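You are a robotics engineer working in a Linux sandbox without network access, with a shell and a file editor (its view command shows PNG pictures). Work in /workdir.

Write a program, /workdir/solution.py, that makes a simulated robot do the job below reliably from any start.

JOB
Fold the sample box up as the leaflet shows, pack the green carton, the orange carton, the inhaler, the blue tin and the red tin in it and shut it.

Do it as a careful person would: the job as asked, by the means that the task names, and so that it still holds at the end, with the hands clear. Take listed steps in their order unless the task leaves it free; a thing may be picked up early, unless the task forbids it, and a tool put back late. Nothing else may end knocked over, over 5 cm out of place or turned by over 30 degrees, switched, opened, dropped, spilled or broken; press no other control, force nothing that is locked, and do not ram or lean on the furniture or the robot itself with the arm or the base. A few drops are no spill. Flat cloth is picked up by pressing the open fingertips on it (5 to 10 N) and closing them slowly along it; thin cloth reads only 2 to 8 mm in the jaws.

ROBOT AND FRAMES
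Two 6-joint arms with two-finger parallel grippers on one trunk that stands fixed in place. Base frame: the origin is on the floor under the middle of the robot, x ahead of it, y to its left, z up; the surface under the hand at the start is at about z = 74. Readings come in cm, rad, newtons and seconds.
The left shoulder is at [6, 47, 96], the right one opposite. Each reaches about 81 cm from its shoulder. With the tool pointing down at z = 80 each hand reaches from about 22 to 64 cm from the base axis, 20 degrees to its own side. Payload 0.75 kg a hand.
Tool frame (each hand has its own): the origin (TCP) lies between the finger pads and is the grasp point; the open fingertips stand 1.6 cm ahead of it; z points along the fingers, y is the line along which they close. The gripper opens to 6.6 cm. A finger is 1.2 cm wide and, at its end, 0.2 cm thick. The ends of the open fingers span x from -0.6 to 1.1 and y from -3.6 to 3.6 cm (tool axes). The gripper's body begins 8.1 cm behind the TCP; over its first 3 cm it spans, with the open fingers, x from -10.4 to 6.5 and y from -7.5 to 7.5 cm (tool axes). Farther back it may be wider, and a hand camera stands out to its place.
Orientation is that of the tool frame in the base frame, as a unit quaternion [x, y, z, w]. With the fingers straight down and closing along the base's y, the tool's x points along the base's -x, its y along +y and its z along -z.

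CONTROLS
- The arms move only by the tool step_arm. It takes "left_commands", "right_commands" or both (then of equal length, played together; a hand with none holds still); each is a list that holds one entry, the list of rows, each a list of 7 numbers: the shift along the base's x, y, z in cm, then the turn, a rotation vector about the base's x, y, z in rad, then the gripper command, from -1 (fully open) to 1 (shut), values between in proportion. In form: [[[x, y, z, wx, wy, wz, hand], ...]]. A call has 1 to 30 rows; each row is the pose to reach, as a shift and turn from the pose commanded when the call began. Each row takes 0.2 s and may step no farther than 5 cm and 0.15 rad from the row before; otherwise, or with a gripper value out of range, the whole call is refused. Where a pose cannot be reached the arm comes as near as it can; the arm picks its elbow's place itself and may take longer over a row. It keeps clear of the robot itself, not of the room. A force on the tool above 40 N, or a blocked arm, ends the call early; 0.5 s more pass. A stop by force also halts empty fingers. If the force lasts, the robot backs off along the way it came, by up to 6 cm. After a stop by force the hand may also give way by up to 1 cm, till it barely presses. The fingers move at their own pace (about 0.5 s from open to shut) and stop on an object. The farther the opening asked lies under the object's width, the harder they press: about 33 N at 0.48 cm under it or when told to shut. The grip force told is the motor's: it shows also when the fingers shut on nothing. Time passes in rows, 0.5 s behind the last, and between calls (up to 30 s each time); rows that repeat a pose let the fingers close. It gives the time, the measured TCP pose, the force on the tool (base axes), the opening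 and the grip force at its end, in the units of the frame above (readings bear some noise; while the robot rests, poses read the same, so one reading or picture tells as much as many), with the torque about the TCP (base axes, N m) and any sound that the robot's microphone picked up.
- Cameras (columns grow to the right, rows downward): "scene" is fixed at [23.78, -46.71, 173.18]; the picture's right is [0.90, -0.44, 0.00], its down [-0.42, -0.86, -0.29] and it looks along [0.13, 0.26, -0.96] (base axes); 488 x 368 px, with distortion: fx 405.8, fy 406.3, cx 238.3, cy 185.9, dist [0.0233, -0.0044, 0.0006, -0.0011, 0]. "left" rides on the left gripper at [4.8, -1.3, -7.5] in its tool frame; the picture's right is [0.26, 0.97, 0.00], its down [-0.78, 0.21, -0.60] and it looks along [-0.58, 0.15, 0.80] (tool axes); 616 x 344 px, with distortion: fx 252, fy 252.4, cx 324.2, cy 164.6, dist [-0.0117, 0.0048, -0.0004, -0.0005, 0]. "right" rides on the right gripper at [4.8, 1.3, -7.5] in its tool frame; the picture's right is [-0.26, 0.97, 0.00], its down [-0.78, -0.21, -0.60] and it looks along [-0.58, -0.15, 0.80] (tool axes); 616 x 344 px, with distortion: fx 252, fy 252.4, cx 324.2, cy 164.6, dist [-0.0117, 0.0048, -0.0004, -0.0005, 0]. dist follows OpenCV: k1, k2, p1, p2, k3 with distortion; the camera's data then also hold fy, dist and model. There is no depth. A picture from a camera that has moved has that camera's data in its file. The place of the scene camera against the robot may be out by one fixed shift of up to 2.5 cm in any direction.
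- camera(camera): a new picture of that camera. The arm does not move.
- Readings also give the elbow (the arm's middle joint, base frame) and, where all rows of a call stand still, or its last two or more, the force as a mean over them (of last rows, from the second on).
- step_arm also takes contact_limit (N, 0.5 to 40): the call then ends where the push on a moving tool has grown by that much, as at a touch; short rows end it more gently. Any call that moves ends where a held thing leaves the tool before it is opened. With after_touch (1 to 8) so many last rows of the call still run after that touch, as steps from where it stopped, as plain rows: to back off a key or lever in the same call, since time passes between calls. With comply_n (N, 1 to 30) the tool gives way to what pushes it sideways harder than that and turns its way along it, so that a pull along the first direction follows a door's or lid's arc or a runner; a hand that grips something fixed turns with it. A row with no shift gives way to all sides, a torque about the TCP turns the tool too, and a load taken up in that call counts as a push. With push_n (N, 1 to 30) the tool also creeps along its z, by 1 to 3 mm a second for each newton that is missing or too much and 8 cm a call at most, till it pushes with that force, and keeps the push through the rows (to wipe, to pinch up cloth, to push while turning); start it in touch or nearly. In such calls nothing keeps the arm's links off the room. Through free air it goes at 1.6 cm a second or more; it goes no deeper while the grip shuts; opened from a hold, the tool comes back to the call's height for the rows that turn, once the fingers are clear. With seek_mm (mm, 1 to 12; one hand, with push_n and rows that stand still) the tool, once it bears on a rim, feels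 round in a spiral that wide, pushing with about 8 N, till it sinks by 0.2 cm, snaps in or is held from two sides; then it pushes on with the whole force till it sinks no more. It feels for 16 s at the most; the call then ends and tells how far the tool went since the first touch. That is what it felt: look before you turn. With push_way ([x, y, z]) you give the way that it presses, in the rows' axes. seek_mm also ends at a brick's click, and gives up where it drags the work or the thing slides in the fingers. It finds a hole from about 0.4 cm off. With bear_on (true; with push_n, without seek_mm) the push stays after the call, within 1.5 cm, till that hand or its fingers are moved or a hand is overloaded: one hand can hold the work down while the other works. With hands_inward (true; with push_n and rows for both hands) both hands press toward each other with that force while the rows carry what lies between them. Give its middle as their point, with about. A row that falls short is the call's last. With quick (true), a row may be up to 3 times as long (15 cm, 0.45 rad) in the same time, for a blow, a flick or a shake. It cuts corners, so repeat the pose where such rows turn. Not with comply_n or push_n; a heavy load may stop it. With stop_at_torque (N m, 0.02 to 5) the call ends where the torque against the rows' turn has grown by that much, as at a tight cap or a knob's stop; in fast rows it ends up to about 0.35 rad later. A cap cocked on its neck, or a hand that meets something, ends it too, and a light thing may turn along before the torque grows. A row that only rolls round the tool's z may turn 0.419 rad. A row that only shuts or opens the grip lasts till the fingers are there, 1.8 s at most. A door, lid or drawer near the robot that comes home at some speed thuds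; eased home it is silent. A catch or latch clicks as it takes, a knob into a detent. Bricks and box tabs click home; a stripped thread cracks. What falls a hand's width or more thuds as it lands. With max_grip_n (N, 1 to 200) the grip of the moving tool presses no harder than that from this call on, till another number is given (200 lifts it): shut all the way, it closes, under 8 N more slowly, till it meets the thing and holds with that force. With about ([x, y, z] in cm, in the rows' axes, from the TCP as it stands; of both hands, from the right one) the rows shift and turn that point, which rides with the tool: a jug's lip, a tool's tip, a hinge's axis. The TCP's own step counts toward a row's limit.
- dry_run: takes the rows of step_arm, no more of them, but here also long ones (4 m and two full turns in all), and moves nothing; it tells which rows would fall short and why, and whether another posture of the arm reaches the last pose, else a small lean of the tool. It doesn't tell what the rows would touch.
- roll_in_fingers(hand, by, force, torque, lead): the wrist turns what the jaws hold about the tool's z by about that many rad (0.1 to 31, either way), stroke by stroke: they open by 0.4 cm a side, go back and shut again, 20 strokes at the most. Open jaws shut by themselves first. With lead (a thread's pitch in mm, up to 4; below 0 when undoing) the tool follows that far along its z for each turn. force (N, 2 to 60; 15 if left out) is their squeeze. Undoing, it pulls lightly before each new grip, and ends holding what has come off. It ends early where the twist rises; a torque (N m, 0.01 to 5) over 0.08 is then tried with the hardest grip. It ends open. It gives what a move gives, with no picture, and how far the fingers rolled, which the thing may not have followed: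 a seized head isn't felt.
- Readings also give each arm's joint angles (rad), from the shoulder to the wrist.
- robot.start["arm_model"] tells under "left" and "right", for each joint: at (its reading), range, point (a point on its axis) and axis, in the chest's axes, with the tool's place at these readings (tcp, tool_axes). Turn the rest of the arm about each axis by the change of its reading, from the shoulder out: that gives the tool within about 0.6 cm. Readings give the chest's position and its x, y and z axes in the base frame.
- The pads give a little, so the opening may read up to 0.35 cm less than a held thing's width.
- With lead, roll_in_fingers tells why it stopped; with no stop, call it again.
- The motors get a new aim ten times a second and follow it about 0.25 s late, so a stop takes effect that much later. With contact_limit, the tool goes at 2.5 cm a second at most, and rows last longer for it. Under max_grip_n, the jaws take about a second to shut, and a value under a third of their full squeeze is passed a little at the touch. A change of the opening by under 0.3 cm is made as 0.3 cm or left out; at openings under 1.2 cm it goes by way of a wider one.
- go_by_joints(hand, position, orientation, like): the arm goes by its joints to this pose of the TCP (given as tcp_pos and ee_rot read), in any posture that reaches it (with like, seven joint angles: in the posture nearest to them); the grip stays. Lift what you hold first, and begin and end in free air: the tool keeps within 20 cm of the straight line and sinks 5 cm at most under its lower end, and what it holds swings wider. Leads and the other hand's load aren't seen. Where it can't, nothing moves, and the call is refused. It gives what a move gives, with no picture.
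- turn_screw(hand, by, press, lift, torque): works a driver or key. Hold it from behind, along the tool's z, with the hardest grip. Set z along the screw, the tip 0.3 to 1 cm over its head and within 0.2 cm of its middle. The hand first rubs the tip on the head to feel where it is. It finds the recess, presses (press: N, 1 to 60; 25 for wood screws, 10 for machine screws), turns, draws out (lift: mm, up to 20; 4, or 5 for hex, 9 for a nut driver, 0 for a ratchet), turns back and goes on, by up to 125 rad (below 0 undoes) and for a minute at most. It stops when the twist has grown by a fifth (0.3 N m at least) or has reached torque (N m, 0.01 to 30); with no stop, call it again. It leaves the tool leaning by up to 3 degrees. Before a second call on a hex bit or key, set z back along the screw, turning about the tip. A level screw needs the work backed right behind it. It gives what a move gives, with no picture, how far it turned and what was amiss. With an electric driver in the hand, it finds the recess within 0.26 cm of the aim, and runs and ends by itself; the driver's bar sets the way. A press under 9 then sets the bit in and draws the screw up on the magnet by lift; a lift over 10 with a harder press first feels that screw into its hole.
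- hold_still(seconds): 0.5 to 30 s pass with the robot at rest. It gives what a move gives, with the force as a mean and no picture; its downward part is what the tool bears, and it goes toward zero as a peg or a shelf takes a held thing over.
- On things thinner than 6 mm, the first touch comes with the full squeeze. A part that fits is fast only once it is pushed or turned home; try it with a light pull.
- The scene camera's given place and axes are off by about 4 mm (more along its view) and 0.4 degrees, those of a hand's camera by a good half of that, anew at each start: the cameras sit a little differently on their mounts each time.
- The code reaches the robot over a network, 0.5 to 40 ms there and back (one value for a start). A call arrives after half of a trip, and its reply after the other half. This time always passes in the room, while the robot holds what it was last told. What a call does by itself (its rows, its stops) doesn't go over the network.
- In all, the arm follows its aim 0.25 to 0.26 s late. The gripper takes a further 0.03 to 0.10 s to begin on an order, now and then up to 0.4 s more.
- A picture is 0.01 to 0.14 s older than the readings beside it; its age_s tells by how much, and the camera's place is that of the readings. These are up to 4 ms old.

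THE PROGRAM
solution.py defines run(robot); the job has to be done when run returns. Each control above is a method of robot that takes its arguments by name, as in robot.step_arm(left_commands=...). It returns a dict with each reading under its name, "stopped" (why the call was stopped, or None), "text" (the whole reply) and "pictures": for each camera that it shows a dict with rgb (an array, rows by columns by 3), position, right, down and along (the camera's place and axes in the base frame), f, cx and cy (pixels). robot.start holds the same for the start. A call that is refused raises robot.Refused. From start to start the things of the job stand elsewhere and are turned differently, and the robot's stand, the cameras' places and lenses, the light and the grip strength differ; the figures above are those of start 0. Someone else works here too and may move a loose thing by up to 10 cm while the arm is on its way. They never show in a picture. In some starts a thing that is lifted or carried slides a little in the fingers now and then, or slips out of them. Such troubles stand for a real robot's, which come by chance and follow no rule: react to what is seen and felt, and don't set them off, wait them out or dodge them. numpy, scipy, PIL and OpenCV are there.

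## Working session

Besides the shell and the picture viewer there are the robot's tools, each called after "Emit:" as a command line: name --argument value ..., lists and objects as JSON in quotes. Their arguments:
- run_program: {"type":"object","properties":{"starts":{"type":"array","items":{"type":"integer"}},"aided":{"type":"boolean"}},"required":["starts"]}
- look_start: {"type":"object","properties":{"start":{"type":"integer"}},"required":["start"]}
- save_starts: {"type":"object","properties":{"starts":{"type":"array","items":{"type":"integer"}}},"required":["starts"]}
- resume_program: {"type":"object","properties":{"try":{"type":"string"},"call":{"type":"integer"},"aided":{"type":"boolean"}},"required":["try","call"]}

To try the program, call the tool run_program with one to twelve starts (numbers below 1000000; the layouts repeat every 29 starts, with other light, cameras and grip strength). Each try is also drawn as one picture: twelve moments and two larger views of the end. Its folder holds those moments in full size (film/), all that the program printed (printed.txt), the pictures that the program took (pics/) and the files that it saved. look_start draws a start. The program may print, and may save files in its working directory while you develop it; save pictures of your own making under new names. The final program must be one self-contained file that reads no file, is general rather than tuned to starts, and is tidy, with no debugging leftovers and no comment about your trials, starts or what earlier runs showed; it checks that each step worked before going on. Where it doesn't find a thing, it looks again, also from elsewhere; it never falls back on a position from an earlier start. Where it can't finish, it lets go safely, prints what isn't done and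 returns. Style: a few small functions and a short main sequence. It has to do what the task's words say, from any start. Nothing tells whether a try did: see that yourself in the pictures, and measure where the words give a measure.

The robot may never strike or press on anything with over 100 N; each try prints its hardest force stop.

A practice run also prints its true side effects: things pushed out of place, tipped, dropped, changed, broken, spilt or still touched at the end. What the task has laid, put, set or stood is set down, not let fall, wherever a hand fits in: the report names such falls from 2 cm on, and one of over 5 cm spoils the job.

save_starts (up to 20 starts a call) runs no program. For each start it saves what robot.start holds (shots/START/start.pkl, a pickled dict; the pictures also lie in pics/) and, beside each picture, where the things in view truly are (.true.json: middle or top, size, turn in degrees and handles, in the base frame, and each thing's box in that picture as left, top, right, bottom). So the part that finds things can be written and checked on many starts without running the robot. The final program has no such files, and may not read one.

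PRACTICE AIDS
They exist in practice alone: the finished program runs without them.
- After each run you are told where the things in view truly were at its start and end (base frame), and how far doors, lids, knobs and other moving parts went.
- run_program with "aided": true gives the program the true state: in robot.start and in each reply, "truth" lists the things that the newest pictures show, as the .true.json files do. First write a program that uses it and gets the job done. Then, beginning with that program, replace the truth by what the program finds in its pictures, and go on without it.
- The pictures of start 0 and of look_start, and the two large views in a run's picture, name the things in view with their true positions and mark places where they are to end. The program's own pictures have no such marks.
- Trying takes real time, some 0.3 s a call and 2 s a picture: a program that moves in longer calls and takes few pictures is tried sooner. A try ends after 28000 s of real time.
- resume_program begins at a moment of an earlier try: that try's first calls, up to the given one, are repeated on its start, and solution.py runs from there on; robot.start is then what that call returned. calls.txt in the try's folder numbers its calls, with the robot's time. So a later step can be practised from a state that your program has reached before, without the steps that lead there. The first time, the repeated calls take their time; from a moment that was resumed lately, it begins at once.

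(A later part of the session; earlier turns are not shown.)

```bash
cd /workdir && cat src/p1.py src/p2.py src/p3.py
```

```text
"""Folds the sample box from its flat blank, packs the five samples and shuts it.

Lengths are in cm. The box frame has u across the box, v toward its front wall and z up from the table.
"""
import re
from contextlib import suppress
from itertools import product

import cv2
import numpy as np
from numpy.linalg import inv, norm
from scipy.spatial.transform import Rotation

X, Y, Z = np.eye(3)
DEG = np.pi / 180
TABLE = 74.0


class Failed(Exception):
    pass


def need(ok, what='a move was stopped'):
    if not ok:
        raise Failed(what)


# ---------------------------------------------------------------- geometry

def rot(v):
    return cv2.Rodrigues(np.asarray(v, float))[0]


def rotvec(R):
    return Rotation.from_matrix(R).as_rotvec()


def pose(R=np.eye(3), p=(0, 0, 0)):
    T = np.eye(4)
    T[:3, :3], T[:3, 3] = R, p
    return T


def twist(d):
    return pose(rot(d[:3]), d[3:])


def shift(*p):
    return pose(p=p)


def turn(axis, angle, point):
    """The motion that turns about a line."""
    R, point = rot(np.asarray(axis) * angle), np.asarray(point, float)
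    return pose(R, point - R @ point)


def lying(x, y, yaw, z=TABLE):
    """Level frames, one or many."""
    x, y, yaw = np.broadcast_arrays(x, y, yaw * DEG)
    c, s, o = np.cos(yaw), np.sin(yaw), np.zeros(x.shape)
    return np.stack([c, -s, o, x, s, c, o, y, o, o, o + 1, o + z, o, o, o, o + 1], -1).reshape(*x.shape, 4, 4)


def heading(T):
    return np.arctan2(T[..., 1, 0], T[..., 0, 0]) / DEG


def at(T, p):
    return np.asarray(p, float) @ np.swapaxes(T[..., :3, :3], -1, -2) + (T[..., None, :3, 3] if T.ndim > 2 else T[:3, 3])


def unit(v):
    return np.asarray(v, float) / norm(v)


def polar(degrees, r=1):
    return r * np.array([np.cos(degrees * DEG), np.sin(degrees * DEG)])


def between(A, B, f):
    return pose(rot(rotvec(B[:3, :3] @ A[:3, :3].T) * f) @ A[:3, :3], A[:3, 3] + (B[:3, 3] - A[:3, 3]) * f)


def fractions(count):
    count = max(1, int(np.ceil(count)))
    return np.arange(1, count + 1) / count


def lattice(*axes):
    return [a.ravel() for a in np.meshgrid(*axes, indexing='ij')]


def batched(function, items):
    return np.concatenate([function(items[k:k + 300]) for k in range(0, len(items), 300)])


# ---------------------------------------------------------------- arm kinematics (sign: right 1, left -1)

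SIGN = {'right': 1, 'left': -1}
LIMITS = np.array([[-3.05, -1.81, 0.035, -3.05, -1.83, -3.05], [3.05, 1.22, 3.1, 3.05, 2.19, 3.05]])
LINKS = ((0, 0, 0), (6, 0, 30), (0, 0, 30), (0, 0, 0), (0, 0, 0), (0, 0, 19.97))
MOUNT = {'right': twist([-0.448, -0.582, 1.759, 4.8, 1.3, -7.5]), 'left': twist([-0.544, -0.418, 1.264, 4.8, -1.3, -7.5])}


def chain(sign, q):
    """The frames behind each joint; the last is the tool's."""
    T, frames = shift(6, -47 * sign, 96), []
    for axis, angle, link in zip((Z * sign, Y, Y, Z * sign, Y, Z * sign), q, LINKS):
        R = rot(axis * angle)
        T = T @ pose(R, R @ link)
        frames.append(T)
    return frames


def fk(sign, q):
    return chain(sign, q)[-1]


def wrist(sign, T):
    """The wrist's place, from the shoulder."""
    return T[..., :3, 3] - LINKS[5][2] * T[..., :3, 2] - (6, -47 * sign, 96)


def ik(sign, T):
    """Joint angles for one pose or many, elbow up. Beyond its reach the arm is taken as stretched."""
    x, y, z = np.moveaxis(wrist(sign, T), -1, 0)
    upper, bend = np.hypot(6, 30), np.arctan2(6, 30)
    elbow = np.arccos(np.clip((x * x + y * y + z * z - upper ** 2 - 900) / (60 * upper), -1, 1))
    lift = np.arctan2(np.hypot(x, y), z) - np.arctan2(30 * np.sin(elbow), upper + 30 * np.cos(elbow))
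    waist = np.arctan2(y, x)
    c, s, C, S = np.cos(waist), np.sin(waist), np.cos(lift + elbow), np.sin(lift + elbow)
    M = np.stack([c * C, s * C, -S, -s, c, 0 * c, c * S, s * S, C], -1).reshape(*c.shape, 3, 3) @ T[..., :3, :3]
    roll, spin = np.arctan2(M[..., 1, 2], M[..., 0, 2]), np.arctan2(M[..., 2, 1], -M[..., 2, 0])
    return np.stack([waist * sign, lift - bend, elbow + bend, roll * sign, np.arccos(np.clip(M[..., 2, 2], -1, 1)), spin * sign], -1)


# ---------------------------------------------------------------- the box: u across, v toward the front wall, z up

CARD = 0.3


def _panels():
    """name: (parent, point on the crease, crease axis, outline of the flat blank)"""
    def both(*pts):
        return list(pts) + [(-u, v) for u, v in pts[::-1]]
    P = {'base': (None, (0, 0), X, both((9.15, -7.16), (9.15, 7.16))),
         'front': ('base', (0, 7.16), X, both((9.3, 7.16), (9.3, 12.06))),
         'top': ('front', (0, 12.06), X, both((8.86, 12.06), (8.86, 12.74))),
         'inner': ('top', (0, 12.74), X, both((8.86, 12.74), (8.57, 17.43))),
         'back': ('base', (0, -7.16), -X, both((9.15, -12.04), (9.15, -7.16))),
         'lid': ('back', (0, -12.04), -X, both((8.68, -25.36), (8.68, -12.04))),
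         'flap': ('lid', (0, -25.36), -X, both((7.0, -29.35), (8.17, -25.36)))}
    for s, n in ((1, 'far '), (-1, 'near ')):
        def one(*pts):
            return [(s * u, v) for u, v in pts][::s]
        P[n + 'side'] = ('base', (s * 9.15, 0), -s * Y, one((9.15, -6.83), (14.02, -6.83), (14.02, 6.83), (9.15, 6.83)))
        P[n + 'front ear'] = (n + 'side', (0, 6.83), X,
                              one((9.45, 6.83), (13.83, 6.83), (13.83, 10.8), (12.83, 12.79), (9.45, 12.79)))
        P[n + 'back ear'] = (n + 'side', (0, -6.83), -X,
                             one((9.45, -12.49), (12.83, -12.49), (13.83, -10.5), (13.83, -6.83), (9.45, -6.83)))
        P[n + 'wing'] = ('lid', (s * 8.68, 0), -s * Y, one((8.68, -24.65), (12.74, -23.07), (12.74, -17.2), (11.69, -15.15),
                                                          (10.42, -13.51), (9.6, -13.0), (8.68, -12.75)))
        P[n + 'tab'] = ('inner', (0, 17.43), X, one((3.35, 17.41), (6.75, 17.41), (6.65, 17.73), (3.45, 17.73)))
    return P


PANELS = _panels()
NAMES = list(PANELS)
OUTLINE, STEP, LINE = range(3)


def panel_frames(angles):
    """For each panel, the motion from the flat blank (its mid-plane at z = 0) into the box frame."""
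    F = []
    for (parent, point, axis, _), angle in zip(PANELS.values(), angles):
        F.append(F[NAMES.index(parent)] @ turn(axis, angle, (*point, 0)) if parent else shift(0, 0, CARD / 2))
    return np.array(F)


class Edges:
    """Points along the card's edges, creases and slots, and the faces that hide them."""

    def __init__(self):
        self.faces, self.slabs, rows = [], [], []
        self.moved_by = np.zeros((len(NAMES), len(NAMES)))
        for k, (name, (parent, point, axis, outline)) in enumerate(PANELS.items()):
            if parent:
                self.moved_by[k] = self.moved_by[NAMES.index(parent)]
                self.moved_by[k, k] = 1
            A = np.c_[np.array(outline), np.zeros(len(outline))]
            D = np.roll(A, -1, 0) - A
            N = np.cross(D / norm(D, axis=1)[:, None], Z)
            self.faces.append((np.r_[N, [Z, -Z]], np.r_[(N * A).sum(1), CARD / 2, CARD / 2]))
            self.slabs.append(np.r_[A + Z * CARD / 2, A - Z * CARD / 2])
            for a, d, n in zip(A, D, N):
                crease = parent not in (None, 'front', 'top', 'inner') and abs(n @ axis) + abs((a - (*point, 0)) @ n) < 0.01
                count = max(1, int(norm(d) / 0.6))
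                rows += [[k, *(a + d * (i + 0.5) / count + Z * up * CARD / 2), *unit(d), *n, up, crease and up > 0]
                         for i in range(count) for up in (1, -1)]
        rows += [[0, s * u, 6.45, 0.05, *X, *Y, 1, 2] for s in (1, -1) for u in np.linspace(3.8, 6.3, 5)]
        rows = np.array(rows)
        self.panel, self.point, self.along, self.out = rows[:, 0].astype(int), rows[:, 1:4], rows[:, 4:7], rows[:, 7:10]
        self.up, self.crease, self.slot = rows[:, 10], rows[:, 11] == 1, rows[:, 11] == 2

    def cast(self, F, eye, rays):
        depth = np.full(len(rays), np.inf)
        for T, (N, offset) in zip(F, self.faces):
            N = N @ T[:3, :3].T
            slope = rays @ N.T + 1e-12
            t = (offset - N @ (eye - T[:3, 3])) / slope
            enter, leave = np.where(slope < 0, t, 0).max(1), np.where(slope > 0, t, np.inf).min(1)
            depth = np.where(enter < leave, np.minimum(depth, enter), depth)
        return depth

    def visible(self, pic, C, angles):
        """The edges that a camera at C (box frame) sees: pixels, normals, kinds, widths and Jacobians."""
        F = panel_frames(angles)
        R = F[self.panel, :3, :3]
        P, along, out = (np.einsum('nij,nj->ni', R, v) for v in (self.point, self.along, self.out))
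        P += F[self.panel, :3, 3]
        eye, face = C[:3, 3], R[:, :, 2] * self.up[:, None]
        view = P - eye
        a, b, dist = (face * view).sum(1), (out * view).sum(1), norm(view, axis=1)
        line = (self.crease & (np.abs(angles[self.panel]) < 0.15) | self.slot) & (a < 0)
        q = view @ C[:3, :3]
        px = pixels(pic, q)
        i = np.flatnonzero((line | (a * b < 0) & ~self.slot) & (q[:, 2] > 2) & inside(pic, px, 4))
        i = i[self.cast(F, eye, view[i] / dist[i, None]) > dist[i] - np.where(self.slot[i], 0.35, 0.05)]
        side = np.cross(along[i], view[i])
        slant = norm(side, axis=1)
        side *= (np.sign(((out + face)[i] * side).sum(1)) / slant)[:, None]
        tangent, across, outward = (pixels(pic, q[i] + 0.05 * v @ C[:3, :3]) - px[i] for v in (along[i], out[i], side))
        n = tangent[:, ::-1] * (-1, 1)
        n *= (np.sign((n * outward).sum(1)) / norm(n, axis=1))[:, None]
        behind = np.array([self.cast(F, eye, view[i] / dist[i, None] + side * off)
                           for off in (1 / pic['f'], 3 / pic['f'] + 0.4 / dist[i, None])])
        step = (behind > dist[i] + 0.8).all(0) & np.isfinite(behind[0])
        kind = np.select([line[i], np.isinf(behind).all(0), step], [LINE, OUTLINE, STEP], -1)
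        width = np.where(kind == LINE, np.maximum(1, np.abs((across * n).sum(1)) * 2.9), 1)
        keep = (kind >= 0) & (slant > 0.25 * dist[i])
        i, n = i[keep], n[keep]
        g = pic['f'] / q[i, 2:] * np.c_[n, -(n * q[i, :2]).sum(1) / q[i, 2]]
        axes = np.array([T[:3, :3] @ p[2] for T, p in zip(F, PANELS.values())])
        points = np.array([at(T, (*p[1], 0)) for T, p in zip(F, PANELS.values())])
        by_angle = np.einsum('nkj,nj->nk', np.cross(axes, P[i, None] - points), g @ C[:3, :3].T) * self.moved_by[self.panel[i]]
        return px[i], n, kind[keep], width[keep], np.c_[np.cross(g, q[i]), -g], by_angle, self.panel[i]


EDGES = Edges()


# ---------------------------------------------------------------- pictures

CELL = 0.25     # of the maps that pictures are laid out on


def pixels(pic, q):
    depth = np.maximum(q[..., 2], 1e-3)
    x, y = q[..., 0] / depth, q[..., 1] / depth
    k1, k2, p1, p2 = pic.get('dist', np.zeros(4))[:4]
    r = np.minimum(x * x + y * y, 4)
    d = 1 + k1 * r + k2 * r * r
    return np.stack([pic['f'] * (x * d + 2 * p1 * x * y + p2 * (r + 2 * x * x)) + pic['cx'],
                     pic.get('fy', pic['f']) * (y * d + p1 * (r + 2 * y * y) + 2 * p2 * x * y) + pic['cy']], -1)


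def inside(pic, px, margin):
    return ((px > margin) & (px < np.array(pic['rgb'].shape[1::-1]) - 1 - margin)).all(-1)


def grown(mask, size):
    return cv2.dilate(mask.astype(np.uint8), np.ones((size, size))) > 0


class View:
    """A picture, balanced so that the table is grey, and where it shows card (1), table (-1) or neither."""

    def __init__(self, name, pic, belief):
        self.name, self.pic, self.belief = name, pic, belief
        u, _, v = np.linalg.svd(np.array([pic['right'], pic['down'], pic['along']]).T)
        self.given = pose(u @ v, pic['position'])
        rgb = cv2.GaussianBlur(pic['rgb'].astype(np.float32), (0, 0), 0.8) + 6
        if name not in belief.tint:
            belief.tint[name] = self.table_colour(rgb)
        rgb /= belief.tint[name]
        rgb /= np.percentile(rgb.max(2), 85)
        brown, light = np.log(rgb[..., 0] / rgb[..., 2]), rgb.max(2)
        dark = ((light < 0.5) & (brown < 0.15) | (light < 0.2)).astype(np.uint8)
        self.dark = grown(cv2.morphologyEx(dark, cv2.MORPH_OPEN, np.ones((5, 5))), 7)
        self.card = np.clip(brown / 0.08 - 1.9, np.clip(4 - light / 0.15, -1, 0), 1) * ~grown(dark, 3)
        self.layers = np.dstack([brown, np.log(rgb.mean(2)), self.dark])
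        self.brown, self.light, self.green = self.layers[..., 0], light, np.log(rgb[..., 1] / rgb[..., 2]) - brown / 2

    def table_colour(self, rgb):
        """The scene camera sees the table itself; for a hand's camera the colour is told from the blank's."""
        middle, half = ((32, -15, TABLE), 15) if self.name == 'scene' else (self.belief.box()[:3, 3], 8)
        patch = np.vstack([self.map(rgb, middle + Y * y, half) for y in ((-30, 0, 30) if self.name == 'scene' else [0])]).reshape(-1, 3)
        patch = patch[patch.mean(1) > 0.6 * np.percentile(rgb.mean(2), 90)]
        need(len(patch), 'the table is not to be seen')
        if self.name != 'scene':
            return np.median(patch, 0) / (1.15, 1, 0.835)
        brown = np.log(patch[:, 0] / patch[:, 2])
        return np.median(patch[brown < np.percentile(brown, 15) + 0.12], 0)

    def camera(self, x=None):
        """Where the camera truly was."""
        x, C = self.belief.x if x is None else x, self.given
        if self.name in SIGN:
            sign = SIGN[self.name]
            q = ik(sign, C @ inv(MOUNT[self.name]))
            C = fk(sign, q + x[Belief.JOINTS[self.name]]) @ inv(fk(sign, q)) @ C
        return C @ twist(x[Belief.CAMERA[self.name]])

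    def sample(self, layer, points):
        px = np.clip(pixels(self.pic, at(inv(self.camera()), points)), -9, 999).astype(np.float32)
        return cv2.remap(layer.astype(np.float32), px, None, cv2.INTER_LINEAR)

    def map(self, layer, middle, half):
        """A layer of the picture, laid out on the level square about a point."""
        s = np.arange(-half, half + 0.01, CELL)
        return self.sample(layer, np.stack(np.meshgrid(s, s, 0), -1)[:, :, 0] + middle)


def silhouette(bodies, eye, middle, half):
    """What convex bodies cover of such a map, seen from the eye."""
    mask = np.zeros([int(2 * half / CELL) + 1] * 2, np.uint8)
    for P in bodies:
        P = eye + (P - eye) * (eye[2] - middle[2]) / np.maximum(eye[2] - P[:, 2:], 2)
        cv2.fillConvexPoly(mask, cv2.convexHull((((P - middle)[:, :2] + half) / CELL * 8).astype(np.int32)), 1, shift=3)
    return mask.astype(np.float32)


def seek(views, layers, paint, T, half, span, turns):
    """Slide and turn a template from T till it covers the most evidence. Gives the pose and that area."""
    middle, best = T[:3, 3], (T, -np.inf)
    maps = [(view.map(layer, middle, half + span), view.camera()[:3, 3]) for view, layer in zip(views, layers)]
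    for yaw in turns:
        turned, score = T @ lying(0, 0, yaw, 0), 0
        for evidence, eye in maps:
            template = paint(lambda *bodies: silhouette([at(turned, P) for P in bodies], eye, middle, half))
            score = score + cv2.matchTemplate(evidence, template, cv2.TM_CCORR)
        _, top, _, cell = cv2.minMaxLoc(score * CELL ** 2)
        if top > best[1]:
            best = shift(*np.array(cell) * CELL - span, 0) @ turned, top
    return best


def match(layers, px, n, kind, width, reach):
    """Search along each normal. Gives the offset, whether an edge was found, and whether the place is in view."""
    s = np.arange(-reach - 4, reach + 4.01, 0.5)
    profile = 0
    for o in (-1.5, 0, 1.5):
        m = (px[:, None] + (n[:, None] * s[:, None] + n[:, None, ::-1] * (-o, o)) * width[:, None, None]).astype(np.float32)
        profile = profile + cv2.remap(layers, m, None, cv2.INTER_LINEAR, borderValue=(0, 0, 9)) / 3

    def tap(channel, *offsets):
        return np.array([profile[:, 8 + k:len(s) - 8 + k, channel] for k in offsets])
    flanks = tap(1, -7, 7)
    e = np.choose(kind[:, None], [(tap(0, -3, -2) - tap(0, 2, 3)).mean(0) / 0.1, np.abs(tap(1, -2) - tap(1, 2))[0] / 0.06,
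                                  ((flanks.min(0) + flanks.mean(0)) / 2 - tap(1, 0)[0]) / 0.035])
    hidden, s = tap(2, -3, 0, 3).sum(0) > 0.01, s[8:-8]
    peak = (e >= np.roll(e, 1, 1)) & (e > np.roll(e, -1, 1)) & (e > 1) & ~hidden
    score = peak * np.minimum(e, 3) * np.exp(-0.85 * (s / reach) ** 2)
    j, r = score[:, 1:-1].argmax(1) + 1, np.arange(len(px))
    a, b, c = e[r, j - 1], e[r, j], e[r, j + 1]
    seen = ~hidden[:, len(s) // 2]
    return (s[j] + 0.25 * np.clip((a - c) / np.minimum(a - 2 * b + c, -1e-6), -1, 1)) * width, (score[r, j] > 0) & seen, seen


# ---------------------------------------------------------------- what is known: calibration, box pose, crease angles

class Belief:
    """A Kalman filter over joint offsets, camera mounts, the box's pose and its crease angles."""
    JOINTS = {'right': slice(0, 6), 'left': slice(12, 18)}
    CAMERA = {'right': slice(6, 12), 'left': slice(18, 24), 'scene': slice(24, 30)}
    BOX, ANGLES = slice(30, 33), slice(33, 33 + len(NAMES))

    def __init__(self):
        self.forget()

    def forget(self):
        arm = np.r_[np.array([1, 0.6, 0.6, 2, 1.5, 2.5]) * DEG, [0.3 * DEG] * 3, [0.3] * 3]
        sd = np.r_[arm, arm, [0.5 * DEG] * 3, [1.5] * 3, np.full(3 + len(NAMES), 1e-4)]
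        self.x, self.P, self.tint = np.zeros(len(sd)), np.diag(sd ** 2), {}

    def reset(self, index, value, sd):
        self.P[index, :] = self.P[:, index] = 0
        self.x[index], self.P[index, index] = value, sd ** 2

    def place(self, B, sd):
        for k, (value, s) in enumerate(((B[0, 3], sd), (B[1, 3], sd), (heading(B) * DEG, sd / 20))):
            self.reset(self.BOX.start + k, value, s)

    def expect(self, name, degrees, sd):
        self.reset(self.ANGLES.start + NAMES.index(name), degrees * DEG, sd * DEG)

    def angle(self, name):
        return self.x[self.ANGLES][NAMES.index(name)] / DEG

    def box(self, x=None):
        b = (self.x if x is None else x)[self.BOX]
        return lying(b[0], b[1], b[2] / DEG)

    def frames(self, angles={}):
        return panel_frames([angles.get(name, self.angle(name)) * DEG for name in NAMES])

    def bodies(self, angles={}):
        return [at(T, slab) for T, slab in zip(self.frames(angles), EDGES.slabs)]

    def fit(self, views, reaches, start=None):
        """Fit the card's edges to pictures. Gives, for each edge point in view, its panel and whether it was met."""
        size = len(self.x)
        play = np.concatenate([np.repeat([0.08 * DEG, 0.04] if v.name in SIGN else [0.01 * DEG, 0.01], 3) for v in views])
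        W = np.diag(np.r_[np.zeros(size), play ** -2.])
        W[:size, :size] = inv(self.P)
        x0 = np.r_[self.x, 0 * play]
        x, A = x0.copy(), np.zeros((len(views), 6, len(x0)))
        if start is not None:
            x[self.BOX] = *start[:2, 3], heading(start) * DEG

        def eye(i, x):
            return inv(self.box(x)) @ views[i].camera(x) @ twist(x[size + 6 * i:][:6])
        for i, view in enumerate(views):
            back = inv(eye(i, x))
            for k in np.r_[self.JOINTS.get(view.name, []), self.CAMERA[view.name], self.BOX, size + 6 * i + np.arange(6)]:
                D = back @ eye(i, x + 1e-5 * (np.arange(len(x)) == k))
                A[i, :, int(k)] = np.array([D[2, 1], D[0, 2], D[1, 0], *D[:3, 3]]) / 1e-5
        for reach in reaches:
            rows = []
            for i, view in enumerate(views):
                px, n, kind, width, by_camera, by_angle, panel = EDGES.visible(view.pic, eye(i, x), x[self.ANGLES])
                J = by_camera @ A[i]
                J[:, self.ANGLES] = by_angle
                if len(px):
                    rows.append((J, kind, width, panel, *match(view.layers, px, n, kind, width, reach)))
            need(rows, 'the box is out of sight')
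            J, kind, width, panel, offset, found, seen = map(np.concatenate, zip(*rows))
            dx = np.zeros(len(x))
            for k in range(5):
                sd = max(0.7, reach / (2 + k)) * np.sqrt(width)
                w = (found & ((kind == OUTLINE) | (reach <= 10))) / (1 + ((offset - J @ dx) / sd) ** 2) ** 2 / (4 * sd ** 2)
                H = J.T @ (J * w[:, None]) + W
                dx = np.linalg.solve(H, J.T @ (w * offset) - W @ (x - x0))
            x += dx
        P = inv(H)[:size, :size]
        self.x, self.P = x[:size], (P + P.T) / 2
        return panel[seen], (found & (np.abs(offset - J @ dx) < 1.5 * np.sqrt(width)))[seen]

    def refit(self, views, guesses, fixed, turns):
        """Search for the box and for the guessed angles, then fit. Gives the share of the edges met and the panels missed."""
        for name in NAMES[1:]:
            if name in guesses or abs(self.angle(name)) > 1:
                self.expect(name, guesses.get(name, self.angle(name)), 0.5 if name in fixed else 3)
        for span, turns in ((12, turns), (1, range(-2, 3))):
            self.place(find_blank(views, self, self.box(), span, turns)[0], 0.4)
            for name, guess in guesses.items():
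                self.expect(name, find_angle(views, self, name, guess), 6)
        panel, met = self.fit(views, (7, 5, 4, 3, 3))
        seen, hit = (np.bincount(panel, w, len(NAMES)) for w in (None, met))
        return met.mean(), [name for name, n, k in zip(NAMES, seen, hit) if k < 0.35 * n - 2 and name not in ('base', *fixed)]

    def update(self, views, guesses, fixed, least):
        """Fit new pictures, searching anew for what is missed. Nothing is kept unless the `least` share of the edges is met."""
        results, turns = [(least, self.x, self.P)], range(-24, 25, 4)
        for _ in range(3):
            self.x, self.P = results[0][1].copy(), results[0][2].copy()
            share, missed = self.refit(views, guesses, fixed, turns)
            results.append((share - 0.01 * len(results), self.x, self.P))
            if share < 0.5 and len(turns) < 20:
                turns = range(-90, 91, 4)
            elif set(missed) <= set(guesses):
                break
            guesses = {**{name: self.angle(name) for name in missed}, **guesses}
        self.share, self.x, self.P = max(results, key=lambda result: result[0])
        return self.share > least


# ---------------------------------------------------------------- finding things

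DRAWINGS = np.array([(22.2, -15, 2, 4.5), (22.2, -5, 1.7, 4.5), (22.2, 5.2, 1.8, 4.4), (21.4, 15.3, 2.1, 4.6),
                     (13.6, -15.1, 3.6, 3.8), (13.1, -5.4, 3.4, 2.6), (13.3, 4.9, 2.7, 2.6), (13.8, 15.1, 2.3, 4.5),
                     (4.9, 10.1, 3.7, 4), (4.5, -10, 4, 3.2)])       # on the leaflet: up, left, half height, half width


def block(x, y, z):
    return np.array(list(product(x, y, z)), float)


def disc(radius, z):
    return np.array([(*polar(angle, radius), height) for angle in range(0, 360, 20) for height in z])


BOARD = block((-7.9, 7.9), (-13.9, 13.9), [0])


def find_blank(views, belief, B, span, turns):
    """The pose of the box near B, by its silhouette, and the area of card that this covers."""
    bodies = belief.bodies()
    return seek(views, [v.card for v in views], lambda draw: draw(*bodies), B, 36, span, turns)


def find_angle(views, belief, name, guess):
    """The angle of a crease, by the box's silhouette."""
    B, angles = belief.box(), np.arange(-30, 109, 3.)
    middle = at(B, (0, -6, 0))
    maps = [(view.map(view.card, middle, 36), view.camera()[:3, 3]) for view in views]
    score = -0.002 * (angles - guess) ** 2
    for k, angle in enumerate(angles):
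        bodies = [at(B, P) for P in belief.bodies({name: angle})]
        score[k] += sum(np.vdot(card, silhouette(bodies, eye, middle, 36)) for card, eye in maps) * CELL ** 2
        score[k] -= 20 * sum(max(0, TABLE - 0.3 - P[:, 2].min()) for P in bodies)
    return angles[score.argmax()]


def find_leaflet(views):
    """The frame on the table under the middle of the leaflet's lower edge, x toward its back; None if unseen."""
    layers = [np.where(view.dark, 0, 1 + np.clip(view.brown, -0.1, 0.2)) for view in views]

    def rate(frames, flat):
        points, score = at(frames, np.c_[flat[:, 0] * 0.5, flat[:, 1], 0.8 + flat[:, 0] * 0.866]), 0
        for view, layer in zip(views, layers):
            value = view.sample(layer, points).reshape(len(frames), len(DRAWINGS), 2, -1)
            contrast = (value[:, :, 0] - value[:, :, 1]).mean(2) - value.std(3).mean(2)
            score = score + (np.maximum(contrast, 0) * (value.min((2, 3)) > 0.8)).sum(1)
        return score

    def best(frames, directions):
        ring = np.array([polar(a, r) for r in (0.6, 1.35) for a in directions])
        flat = (DRAWINGS[:, None, :2] + DRAWINGS[:, None, 2:] * ring).reshape(-1, 2)
        score = batched(lambda some: rate(some, flat), frames)
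        return frames[score.argmax()], score.max()
    T, _ = best(lying(*lattice(np.arange(41, 72, 1.2), np.arange(-50, 5, 1.6), np.arange(-33, 34, 3))), (45, 135, 225, 315))
    for step in (0.4, 0.15):
        s = np.arange(-4, 5) * step
        T, score = best(T @ lying(*lattice(s, s, 2.5 * s), 0), range(0, 360, 30))
    return T, score


def find_board(views, T, span, turns):
    """The pose, near T, of the top of the blue-grey board that the samples lie on, and the area of it that is seen."""
    def paint(draw):
        return 2 * draw(BOARD) - grown(draw(BOARD), 13)
    layers = [np.clip(-v.brown / 0.05 - 2.4, -0.1, 1) * np.clip(v.light / 0.1 - 3, 0, 1) * (v.brown < 0.45) * (v.green > -0.08)
              * ((v.light < 0.8) | (v.brown > -0.06)) for v in views]
    return seek(views, layers, paint, seek(views, layers, paint, T, 19, span, turns)[0], 19, 2, range(-5, 6))


def find_edge(views):
    """How far ahead the table begins."""
    light = np.max([view.map(view.light, (30, -15, TABLE), 20) for view in views if view.name == 'scene'], 0)
    return 10 + CELL * np.argmax(np.percentile(light, 60, axis=0) > 0.6)


class Sample:
    """A thing to pack: the palest shade of its hue, its parts and white label, where and how wide it is gripped, and its place."""

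    def __init__(self, name, hue, parts, label, grip, width, slot):
        self.name, self.hue, self.parts, self.label = name, np.array(hue), parts, label
        self.grip, self.width, self.slot, self.round = grip, width, slot, not label
        self.points = np.vstack(parts + label)

    def layers(self, view, T):
        """Where a picture shows this thing's colour (lettering filled in) or another, where white, and its colour alone."""
        along, across = np.tensordot([self.hue, self.hue[::-1] * (-1, 1)], [view.brown + 0.1, view.green], 1) / norm(self.hue)
        colour = np.minimum(along * np.sqrt(view.light) - norm(self.hue), np.minimum(0.06 + 0.2 * along, 0.2) - np.abs(across))
        colour = np.clip(colour / 0.06, 0, 1) * (view.light > 0.2)
        letter = 2 * int(0.5 * view.pic['f'] / norm(view.given[:3, 3] - T[:3, 3]) + 0.5) + 1
        colour = cv2.morphologyEx(colour, cv2.MORPH_CLOSE, cv2.getStructuringElement(cv2.MORPH_ELLIPSE, (letter, letter)))
        white = np.clip(view.light / 0.1 - 8, -1, 1) * (np.hypot(view.brown + 0.12, view.green) < 0.25)
        return np.dstack([colour - 0.3 * (1 - colour), white - colour, colour])

    def paint(self, draw):
        body, label = draw(*self.parts), draw(*self.label)
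        return np.dstack([np.maximum(body - label, 0), 0.3 * label, body - grown(body, 9)])

    def find(self, view, T, span, room, trust):
        """Its pose within `span` of T, and how well it shows there (about 1 at best). T itself counts `trust` times as much."""
        def search(T, span, turns):
            T = lying(*T[:2, 3], heading(T), room.floor(T[:3, 3]))
            return seek([view], layers, self.paint, T, 8, span, [0] if self.round else turns)
        layers, fine = [self.layers(view, T)], range(-12, 13, 2)
        stayed, moved = search(T, 1.5, fine), search(search(T, span, range(0, 360, 15))[0], 1.5, fine)
        T, area = stayed if trust * stayed[1] > moved[1] else moved
        whole = inside(view.pic, pixels(view.pic, at(inv(view.camera()) @ T, self.points)), -6).all()
        return T, area / np.prod(np.ptp(self.points, axis=0)[:2]) * (whole and room.before_leaflet(T[:3, 3]) > 0)


SAMPLES = (
    Sample('green carton', (-0.025, 0.055), [block((-3.1, 3.1), (-1.8, 1.8), (0, 1.8))], [block((-3.1, 3.1), (-1.7, 0.2), [1.8])],
           (0, 0), 3.6, (4.7, 1.45)),
    Sample('orange carton', (0.5, 0.025), [block((-2.8, 2.8), (-1.6, 1.6), (0, 1.8))], [block((-2.8, 2.8), (-1.5, 0.1), [1.8])],
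           (0, 0), 3.2, (0.2, 1.55)),
    Sample('inhaler', (-0.1, -0.135), [block((-3.55, 2), (-2, 0.4), (0, 1.9)), block((-3.55, -1.7), (0, 2), (0.2, 1.7))],
           [block((-1.3, 1.7), (-1.4, -0.2), [1.9]), block((2.1, 3.55), (-1.5, -0.1), [1.3])], (0, -0.8), 2.4, (-4.6, 1.2)),
    Sample('blue tin', (-0.21, -0.035), [disc(1.9, (0, 1.8))], [], (0, 0), 3.8, (2.3, -4.1)),
    Sample('red tin', (0.18, -0.09), [disc(1.7, (0, 1.8))], [], (0, 0), 3.4, (-2.1, -4.8)))
```

```bash
cd /workdir && cat src/p4.py src/p5.py
```

```text
# ---------------------------------------------------------------- moving

OPEN, TIP = 6.6, np.array([0.2, 0, 1.6])
DOWN = np.diag([-1., 1, -1])
HULL = np.array([*product([0.2], (-3.5, 3.5), [1.6]), *product((-2.5, 2.5), (-7.5, 7.5), (-8.1, -10.5)),
                 *product([6.5], (-2, 2), (-6.5, -12)), *product([-10.4], (-2.5, 2.5), (-8.1, -12)), *product((-4.5, 4.5), (-4.5, 4.5), [-22])])
SAG = np.array([0.145, 0.145, 0.145, 0.6, 0.45, 0.6]) * DEG     # a joint's give, for each N m of the arm's weight
SOFT = np.array([0.19, 0.19, 0.19, 0.6, 0.5, 0.6]) * DEG        # and for each N m of a push
STICK = np.array([0.13, 0.22, 0.25, 0.2, 0.24, 0.19]) * DEG     # what friction holds back without load
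RUB = np.array([0.05, 0.09, 0.055, 0.1, 0.1, 0.1]) * DEG        # and for each N m


def loads(sign, q, push, finger):
    """The joints' torques from the arm's weight, and from a push of the fingertip that lies `finger` along y."""
    F = [shift(6, -47 * sign, 96)] + chain(sign, q)
    p = np.array([T[:3, 3] for T in F])
    axes = np.array([T[:3, :3] @ axis for T, axis in zip(F, (Z * sign, Y, Y, Z * sign, Y, Z * sign))])

    def torques(last, point, force):
        return (axes * np.cross(point - p[:6], force)).sum(1) * (np.arange(6) <= last) / 100
    weight = torques(1, p[1:3].mean(0), -7.8 * Z) + torques(2, p[2:4].mean(0), -7.8 * Z)
    return weight + torques(5, at(F[6], -11 * Z), -8.3 * Z), torques(5, at(F[6], TIP + finger * Y), -push)


def bridged(last, rows):
    """The rows, with more put in wherever a step would be too long for the robot."""
    for aim, *more in rows:
        far = max(norm(aim[:3, 3] - last[:3, 3]) / 4.8, norm(rotvec(aim[:3, :3] @ last[:3, :3].T)) / 0.14)
        yield from [(between(last, aim, f), *more) for f in fractions(far)]
        last = aim


class Arm:
    """Moves the true tool along poses, leading each joint by what its give and its friction hold back."""

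    def __init__(self, robot, belief, side):
        self.robot, self.belief, self.side, self.sign = robot, belief, side, SIGN[side]
        self.reading, self.width = robot.start, robot.start[side + '_gripper_width']
        self.drag, self.crept, self.clicks, self.other = np.zeros(6), False, 0, None
        self.restart()

    def restart(self):
        """Take it that the arm is meant to be where it is."""
        self.wanted, self.push, self.leaning = self.joints(), np.zeros(3), np.zeros(3)
        self.aim = fk(self.sign, self.wanted - SAG * loads(self.sign, self.wanted, self.push, 0)[0])

    def joints(self):
        return np.delete(self.reading[self.side + '_joint angles'], 2)

    def offsets(self):
        return self.belief.x[Belief.JOINTS[self.side]]

    def pose(self):
        return fk(self.sign, self.joints() + self.offsets())

    @property
    def goal(self):
        return fk(self.sign, self.wanted + self.offsets())

    def opening(self):
        return self.reading[self.side + '_gripper_width']

    def rows(self, stops, speed, push, finger, free):
        """For each row: the pose to command, the opening, the joint angles meant, and the state of their friction."""
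        rows, A, w0, drag, pushed = [], self.goal, self.width, self.drag, self.push
        q0 = self.joints() if free else self.wanted
        for stop in stops:
            B, w1 = stop if isinstance(stop, tuple) else (A, stop) if np.isscalar(stop) else (stop, w0)
            d, r = B[:3, 3] - A[:3, 3], rotvec(B[:3, :3] @ A[:3, :3].T)
            for f in fractions(max(norm(d) / (0.2 * speed), norm(r) / min(0.13, 0.02 * speed), norm(push - pushed) / 10,
                                   abs(w1 - w0) / (0.2 * speed))):
                q = ik(self.sign, between(A, B, f)) - self.offsets()
                roll = q0[5] + (q[5] - q0[5] + np.pi) % (2 * np.pi) - np.pi
                q[5] = np.clip(roll, -3.03, 3.03) if abs(roll) < 3.3 else q[5]
                weight, load = loads(self.sign, q, pushed + (push - pushed) * f, finger)
                lead = -SOFT * load if push.any() else q - q0
                drag, q0 = np.clip(drag + lead / (0.1 * DEG), -1, 1), q
                aim = fk(self.sign, q - SAG * weight - SOFT * load + drag * (STICK + RUB * np.abs(weight)))
                rows.append((aim, w0 + (w1 - w0) * f, q, drag))
            A, w0, pushed = B, w1, push
        return rows

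    def move(self, *stops, speed=12, push=(0, 0, 0), finger=0, free=False, rest=0, holding=False, **options):
        """Go through the stops: poses, openings, or (pose, opening). Fails if the robot stops short."""
        push = np.array(push, float)
        if free:
            self.aim, self.leaning = shift(*-self.leaning) @ self.aim, np.zeros(3)
        rows = self.rows(stops, speed, push, finger, free)
        rows += rows[-1:] * max(rest, int(rows[-1][1] != (rows[-2][1] if rows[1:] else self.width)))
        rows = [(T, w, q, drag) for (T, _, q, drag), w in zip(rows, [self.width] + [row[1] for row in rows])]
        while rows:
            rows = list(bridged(self.aim, rows))
            part, rows = rows[:30], rows[30:]
            commands = [[*(T[:3, 3] - self.aim[:3, 3]), *rotvec(T[:3, :3] @ self.aim[:3, :3].T),
                         float(np.clip(1 - 2 * w / OPEN, -1, 1))] for T, w, _, _ in part]
            self.reading = self.robot.step_arm(**{self.side + '_commands': [commands]}, **options)
            (self.aim, self.width, self.wanted, self.drag), self.push = part[-1], push
            self.clicks += self.reading.get('heard', '').count('click')
            stopped = self.reading['stopped']
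            if stopped or 'out of reach' in self.reading['text']:
                self.restart()
                if f'({self.other.side} hand)' in (stopped or ''):
                    self.other.reading = self.reading
                    self.other.restart()
                slipped = re.search(r'row (\d+).*left the tool', stopped or '')
                need(slipped and not holding)
                rows = part[max(0, min(int(slipped[1]), len(part)) - 2):] + rows
        self.crept |= 'push_n' in options
        if free:
            read, meant = fk(self.sign, self.joints()), fk(self.sign, self.wanted)
            miss = np.clip(read[:3, 3] - meant[:3, 3], -1.5, 1.5) * (0.35, 0.35, 0.9 if self.crept else 0.35)
            self.aim = pose(self.aim[:3, :3] @ rot(0.35 * rotvec(meant[:3, :3].T @ read[:3, :3])), self.aim[:3, 3] + miss)
            self.crept = False

    def press(self, *stops, force=13, rub=0, **options):
        """Move while bearing down on the table; rub is the push that it takes to slide."""
        push = rub - (force + 2) * Z
        if abs(push[2] - self.push[2]) > 7:
            self.move(self.goal, push=push, finger=options.get('finger', 0))
        self.move(*stops, push=push, push_n=force, push_way=[0, 0, -1], **options)

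    def land(self, T, finger=0, force=4):
        """Let the fingertips sink gently onto what lies under them at T."""
        self.move(shift(0, 0, 0.7) @ T, free=True)
        self.press(self.goal, force=force, finger=finger, rest=4)
        self.sunk(0.7)

    def sunk(self, depth):
        """Take note that pressing has led the tool so much deeper."""
        self.aim, self.wanted = shift(0, 0, -depth) @ self.aim, ik(self.sign, shift(0, 0, -depth) @ self.goal) - self.offsets()

    def follow(self, *stops, tries=2, speed=6, **options):
        """Move against a load, leaning into it by as much as the tool trails."""
        for _ in range(tries):
            self.move(*stops, speed=speed, **options)
            miss, stops = fk(self.sign, self.joints())[:3, 3] - fk(self.sign, self.wanted)[:3, 3], (self.goal,)
            if norm(miss) < 0.15:
                break
            miss *= min(0.7, 0.4 / norm(miss))
            self.aim, self.leaning = shift(*miss) @ self.aim, self.leaning + miss

    def insist(self, *stops, **options):
        """Follow, and take it up again where a stop cuts it short."""
        for _ in range(3):
            with suppress(Failed):
                return self.follow(*stops, **options)

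    def settle(self, tolerance=0.2):
        """In free air: correct till the tool is where it is meant to be."""
        for _ in range(4):
            if norm(self.pose()[:3, 3] - self.goal[:3, 3]) < tolerance:
                break
            self.move(self.goal, free=True)

    def lifted(self, T, by):
        """The pose so much higher, and drawn in if that is beyond the arm's reach."""
        T = shift(0, 0, by) @ T
        return shift(*wrist(self.sign, T) * min(0, 58.8 / norm(wrist(self.sign, T)) - 1)) @ T

    def route(self, T, over):
        """Up till the hand is `over` the table, across while rolling the way the wrist can, and down to T."""
        def raised(P):
            return self.lifted(P, max(0, TABLE + over - at(P, HULL)[:, 2].min()))
        A, B = raised(self.goal), raised(T)
        qa, qb = ik(self.sign, A), ik(self.sign, B)
        return [raised(pose(fk(self.sign, qa + (qb - qa) * f)[:3, :3], between(A, B, f)[:3, 3])) for f in np.linspace(0, 1, 5)] + [T]

    def travel(self, T, width=OPEN, over=9.5, **options):
        way = self.route(T, over)
        self.move(way[0], *[(P, width) for P in way[1:]], free=True, speed=20, **options)

    def let_go(self, away=0):
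        """Open a little and lift the hand from wherever it has got to, going `away` from the robot's body."""
        self.width = self.opening()
        self.move((shift(away, 0, 0) @ self.pose(), min(OPEN, self.width + 1.5)), free=True, max_grip_n=200)
        self.move(shift(0, 0, 1.5) @ self.pose())
        self.move(self.lifted(self.goal, 8), free=True)


class Room:
    """What stands about: the robot's platform, the table's near edge, the leaflet and the board with the samples on it."""

    def __init__(self):
        self.edge, self.leaflet, self.board, self.load = 0, lying(46, -22, 0), lying(99, 99, 0), 1.9

    def before_leaflet(self, P):
        x, y, z = np.moveaxis(at(inv(self.leaflet), P), -1, 0)
        return np.max([np.maximum(z - 0.8, 0) * 0.5 - x * 0.866, np.abs(y) - 23, z - 28], 0)

    def gap(self, P):
        """About how far points are from the leaflet and the board."""
        x, y, z = np.moveaxis(at(inv(self.board), P), -1, 0)
        off = np.maximum(np.abs(x) - 8.3, np.abs(y) - 14.3)
        return np.min([self.before_leaflet(P), np.maximum(off, z), np.maximum(off + 1.6, z - self.load)], 0)

    def floor(self, p):
        return TABLE + (0.9 if (np.abs(at(inv(self.board), p))[:2] < (8, 14)).all() else 0.15)

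    def for_hand(self, sign, T):
        """The room, in cm, that an arm has to spare along a run of tool poses (the last axis of the batch)."""
        P, q, tip = at(T, HULL), ik(sign, T), T[..., :3, 3]
        jump = np.abs(np.diff(q, axis=-2, prepend=q[..., :1, :])).max(-1)
        platform = np.maximum(P[..., 0] - np.where(HULL[:, 2] > 0, 20.3, 19), np.minimum(P[..., 2] - 85, 4 * (P[..., 2] - 85)))
        return np.min([self.gap(P).min(-1), platform.min(-1),
                       np.maximum(P[..., 0] - self.edge - 1, 9 * (P[..., 2] - TABLE - 0.6)).min(-1),
                       59.1 - norm(wrist(sign, T), axis=-1), np.hypot(tip[..., 0] - 6, tip[..., 1] + 47 * sign) - 27,
                       15 * (np.minimum(q - LIMITS[0], LIMITS[1] - q)[..., [0, 1, 3, 4, 5]].min(-1) - 0.06),
                       15 * (q[..., 4] - 0.12), 15 * (np.pi - jump)], 0).min(-1)

    def for_box(self, B, points):
        """The room that the box has to spare at B."""
        P = at(B, points)
        platform = P[..., 0] - np.where(P[..., 2] > TABLE + 2, 17, 11)
        return np.minimum(np.minimum(self.gap(P), platform).min(-1), B[..., 0, 3] - self.edge - 3)


# ---------------------------------------------------------------- looking, and making room for a step

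SIDES = (1, -1)


def tool(z, y, tip, offset=0):
    """The tool pose whose fingers point along z and close along y; tip lies `offset` along y from between their ends."""
    z = unit(z)
    y = unit(y - z * (z @ y))
    R = np.array([np.cross(y, z), y, z]).T
    return pose(R, tip - R @ (TIP + Y * offset))


def jaws(side, tilt, width, x, z=CARD, lean=0):
    """The hand with one fingertip at (x, 0, z) and the other `width` from it, `tilt` degrees above the x axis."""
    c, s = polar(tilt)
    return tool((s, -np.tan(lean * DEG), -c), -side * np.array([c, 0, s]), np.array([x, 0, z]), side * width / 2)


def crease(name, along=0):
    """The frame on the table at a flat panel's crease, x pointing outward."""
    _, point, axis, _ = PANELS[name]
    out = np.cross(Z, axis)
    return pose(np.array([out, np.cross(Z, out), Z]).T, np.array([*point, 0.]) + np.abs(axis) * along)


class Stance:
    """The ways in which an arm can do a step, each given by its extreme tool poses in the box frame."""

    def __init__(self, side, poses, *choices, slack=0):
        self.side, self.choices, self.slack = side, list(product(*choices)), slack
        self.poses = np.array([poses(*choice) for choice in self.choices])

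    def keep(self, wanted):
        self.choices, self.poses = [choice for choice, ok in zip(self.choices, wanted) if ok], self.poses[wanted]

    def room(self, room, B):
        return room.for_hand(SIGN[self.side], B[..., None, None, :, :] @ self.poses) + self.slack

    def spare(self, room, places):
        return batched(lambda B: self.room(room, B).max(-1), places)


class Job:
    """The arms, and what is known of the box and the room."""

    def __init__(self, robot):
        self.robot, self.belief, self.room = robot, Belief(), Room()
        self.right, self.left = Arm(robot, self.belief, 'right'), Arm(robot, self.belief, 'left')
        self.right.other, self.left.other = self.left, self.right
        self.angle, self.box, self.locked, self.views, self.seen = self.belief.angle, self.belief.box, False, [], {}
        self.rng, self.failures = np.random.default_rng(1), 0

    def varied(self, scores):
        """The scores of plans, shaken the more the more moves have just failed, so that the same is not tried again."""
        return scores + self.rng.normal(0, 0.25 * min(self.failures, 4), np.shape(scores))

    def view(self, name):
        return View(name, self.robot.camera(camera=name)['pictures'][name], self.belief)

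    def park(self, arm):
        """Out of the other arm's way, with the camera on the box."""
        x, y = self.box()[:2, 3]
        if arm is self.left:
            arm.travel(pose(rot(X * -15 * DEG) @ rot(Z * -80 * DEG) @ DOWN, (30, y + 37, 98)), over=14)
        else:
            arm.travel(pose(rot(Z * 85 * DEG) @ DOWN, (33, y - 30, 101)), over=22)

    def clear(self):
        """Let go and park both arms, whichever of them can go first."""
        self.release()
        for arm in (self.left, self.right, self.left):
            with suppress(Failed):
                self.park(arm)

    def overlook(self, arm, point, height=15, backs=(9, 5, 0)):
        """Hold the hand, as upright as it can reach, where its camera sees this point of the box."""
        facing, point = heading(arm.goal @ pose(DOWN)), at(self.box(), point)
        axis = unit((point[1] + 47 * arm.sign, 6 - point[0], 0))
        places = np.array([turn(axis, lean * DEG, point) @ lying(*point[:2], facing + spin) @ pose(DOWN, (-back, 0, height))
                           for spin in (0, 25, -25) for lean in (0, 7, 14, -7, 21) for back in backs])
        arm.travel(places[np.minimum(self.room.for_hand(arm.sign, places[:, None]), 1).argmax()])

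    def look(self, guesses={}):
        """Find the box again, if need be from elsewhere; guesses are the likely angles of the creases just worked on."""
        for least in (0.55, 0.5, 0.3):
            self.views = [self.view(name) for name in ('scene', 'left', 'right')]
            if self.belief.update(self.views, guesses, LOCKED if self.locked else (), least):
                return
            self.clear()
        raise Failed('the box cannot be made out')

    def points(self):
        F = self.belief.frames()[EDGES.panel[::5]]
        return np.vstack([at(F, EDGES.point[::5, None])[:, 0], *self.belief.bodies()])

    def choose(self, stance):
        """The way of doing a step that has room and needs the least roll of the wrist."""
        arm = getattr(self, stance.side)
        low, high = (ik(arm.sign, shift(0, 0, z) @ self.box() @ stance.poses[:, 0])[:, 5] - arm.offsets()[5] for z in (0, 10))
        roll = np.abs(low - arm.joints()[5]) + 100 * np.clip(np.abs(high) - 2.9, 0, 0.2)
        score = np.minimum(stance.room(self.room, self.box()), 1.5) - 0.05 * roll - 0.02 * np.arange(len(roll))
        return stance.choices[self.varied(score).argmax()]

    def make_room(self, *stances, later=(), least=0.3):
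        """Carry the box to where these steps have room, and the later ones too if that can be."""
        for doubt in (max(0, self.failures - 1), 0):
            now = min(stance.room(self.room, self.box()).max() for stance in stances) - doubt
            plan = now < least and self.angle('back') + self.angle('lid') < 85 and plan_carry(self, stances, later, now)
            if not plan:
                return
            try:
                carry(self, *plan)
            except Failed:
                self.release()
            self.look()
            board, area = find_board(self.views, self.room.board, 6, range(-12, 13, 6))
            if area > 450:
                self.room.board = board

    def attempts(self, count, what, done, act, guesses=dict):
        """Act till a step is done. After a failed move the hands let go, and the box is looked at anew."""
        for _ in range(count):
            if done():
                return
            try:
                act()
                self.failures = 0
            except Failed:
                self.failures += 1
                self.release()
                self.look(guesses())
        self.failures = 0
        need(done(), what)

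    def release(self):
        for arm in (self.left, self.right):
            for away in (0, 2, 3):
                with suppress(Failed):
                    if at(arm.pose(), HULL)[:, 2].min() < TABLE + 9:
                        arm.let_go(away)
                    break


def pinches(job):
    """Poses in the box frame for pinching a side wall that stands, clear of the lid once that is raised."""
    grips = [crease(name, along) @ jaws(side, 0, 0, 2.6 * np.cos(job.angle(name) * DEG), 2.6) for name in ('far side', 'near side')
             if job.angle(name) > 65 for along in (0, -2.5, 2.5)[:2 + job.locked] for side in SIDES]
    return [T for T in grips if job.angle('back') < 20 or at(T, HULL)[:, 1].min() > -8.5]


def plan_carry(job, stances, later, now):
    """The grip and the way to the best place for the box; None if no place is better than the present one."""
    room, start, points = job.room, job.box(), job.points()
    G = np.array(pinches(job) or [jaws(side, 0, OPEN, -OPEN / 2) for side in SIDES])
    B = lying(*lattice(np.arange(24, 47), np.arange(-34, -3), np.arange(-35, 36, 5) if pinches(job) else heading(start)))
    free = batched(lambda some: room.for_box(some, points), B)
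    B, free = B[free > 0.1], free[free > 0.1]
    spare = np.min([stance.spare(room, B) for stance in stances] + [free + 0.7], 0)
    keep = spare > max(now + 0.3, min(spare.max() - 1.5, 0.6))
    if not keep.any():
        return None
    B, free, spare = B[keep], free[keep], spare[keep]
    score = 3 * np.minimum(spare, 2.2) + 0.3 * np.minimum(free, 3) - 0.02 * np.abs(heading(B) - heading(start))
    score -= 0.03 * norm(B[:, :2, 3] - start[:2, 3], axis=1)
    for stance in later:
        ahead = stance.spare(room, B)
        score += 0.5 * np.clip(ahead, -2, 2.2) + (ahead > 0.8)
    B = B[np.argsort(-job.varied(score))]
    for goal in [*B[:100], *B[100::len(B) // 100 + 1]]:
        vias = between(start, goal, 0.5), lying(goal[0, 3], start[1, 3], heading(goal)), lying(start[0, 3], goal[1, 3], heading(start))
        ways = np.array([[between(P, Q, f) for P, Q in ((start, via), (via, goal)) for f in np.linspace(0, 1, 12)] for via in vias])
        free, hand = room.for_box(ways, points), room.for_hand(1, ways[:, None] @ G[:, None])
        fits = (hand > -1) & (free.min(1, keepdims=True) > min(0, free[0, 0] - 0.2))
        if fits.any():
            score = job.varied(np.minimum(hand, 2) + 6 * np.minimum(free, 2).mean(1, keepdims=True)) - 99 * ~fits
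            way, grip = np.unravel_index(score.argmax(), score.shape)
            return G[grip], vias[way], goal


def carry(job, grip, via, goal):
    """Slide the box over the table: by a side wall or, while none stands, with the fingertips pressed on its floor."""
    arm, start = job.right, job.box()
    job.belief.place(max(start, goal, key=lambda B: B[1, 3]), 1)
    job.park(job.left)
    job.belief.place(start, 1)
    arm.travel(shift(0, 0, 3.5) @ start @ grip, 3 if pinches(job) else OPEN, max(9.5, job.points()[:, 2].max() + 4))
    if pinches(job):
        arm.move(start @ grip, 0, max_grip_n=200)
        arm.move(via @ grip, goal @ grip, speed=8, holding=True)
        arm.move(3, shift(0, 0, 4) @ goal @ grip, free=True)
    else:
        arm.land(start @ grip)
        arm.press(via @ grip, goal @ grip, force=5, speed=6, rub=4 * unit(goal[:3, 3] - start[:3, 3]))
        arm.move(shift(0, 0, 3) @ arm.goal, free=True)
    job.belief.place(goal, 1)
    if job.angle('back') < 20:
        job.overlook(arm, (0, 0, 0))
    else:
        job.park(arm)


# ---------------------------------------------------------------- the survey at the start

def viewpoints(job, arm, count):
    """Move the arm through varied poses from which its camera sees the blank."""
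    rng = job.rng
    for _ in range(20000):
        R = rot((*rng.uniform(-0.6, 0.6, 2) * (1 if arm is job.right else 1.5), 0)) @ rot(Z * rng.uniform(-1.7, 1.7)) @ DOWN
        sight = R @ (-0.42, -0.15 * arm.sign, 0.9)
        target = at(job.box(), (*rng.uniform(-6, 6, 2), 0)) + Y * (6 if arm is job.left else -2)
        T = pose(R, target - sight * rng.uniform(22, 30) - R @ MOUNT[arm.side][:3, 3])
        turned = norm(rotvec(R @ arm.goal[:3, :3].T))
        if sight[2] < -0.7 and 0.6 < turned < 1.5 and at(T, HULL)[:, 2].min() > TABLE + 8:
            way = np.array(arm.route(T, 8))
            if job.room.for_hand(arm.sign, way[-1:]) > 3 and job.room.for_hand(arm.sign, way[2:]) > 0:
                arm.travel(T, over=8)
                count -= 1
                yield job.view(arm.side)
        if not count:
            return


def calibrate(job):
    """Find the blank and calibrate the arms and cameras on its edges. Gives the views; none if it was hidden or moved."""
    belief, rng = job.belief, job.rng
    belief.forget()
    job.left.travel(pose(DOWN, (30, 26, 100) + rng.uniform(-2, 2, 3)), over=20)
    job.right.travel(pose(rot(Z * 70 * DEG) @ DOWN, (32, -48, 102) + rng.uniform(-2, 2, 3)), over=20)
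    views = [job.view('scene')]
    B, area = find_blank(views, belief, lying(35, -18, 0), 22, range(-45, 46, 5))
    if area < 300:
        return []
    belief.place(B, 4)
    job.room.leaflet = shift(-2, 0, 0) @ find_leaflet(views)[0]
    belief.fit(views, (10, 7, 4, 3), find_blank(views, belief, B, 5, range(-6, 7, 2))[0])
    for arm, count in ((job.right, 8), (job.left, 6)):
        for view in viewpoints(job, arm, count):
            belief.fit([view], (14, 10, 7, 4, 3, 3), find_blank([view], belief, job.box(), 6, range(-8, 9, 2))[0])
            views.append(view)
        job.park(arm)
        views += [job.view('scene'), job.view(arm.side)]
    first, last = (find_blank([view], belief, job.box(), 12, range(-24, 25, 2))[0] for view in (views[0], views[-2]))
    return views if norm(first[:3, 3] - last[:3, 3]) + 0.2 * abs(heading(first) - heading(last)) < 1.2 else []


def survey(job):
    """Find the blank, the table's edge, the leaflet and the board."""
    room, views = job.room, []
    for _ in range(3):
        with suppress(Failed):
            views = views or calibrate(job)
    need(views, 'the blank is not to be seen')
    room.edge, room.leaflet = find_edge(views), find_leaflet(views)[0]
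    room.board = find_board(views, lying(47, 15, 0, TABLE + 0.9), 22, range(0, 180, 6))[0]
    job.belief.update(views[-2:], {}, (), 0.5)
```

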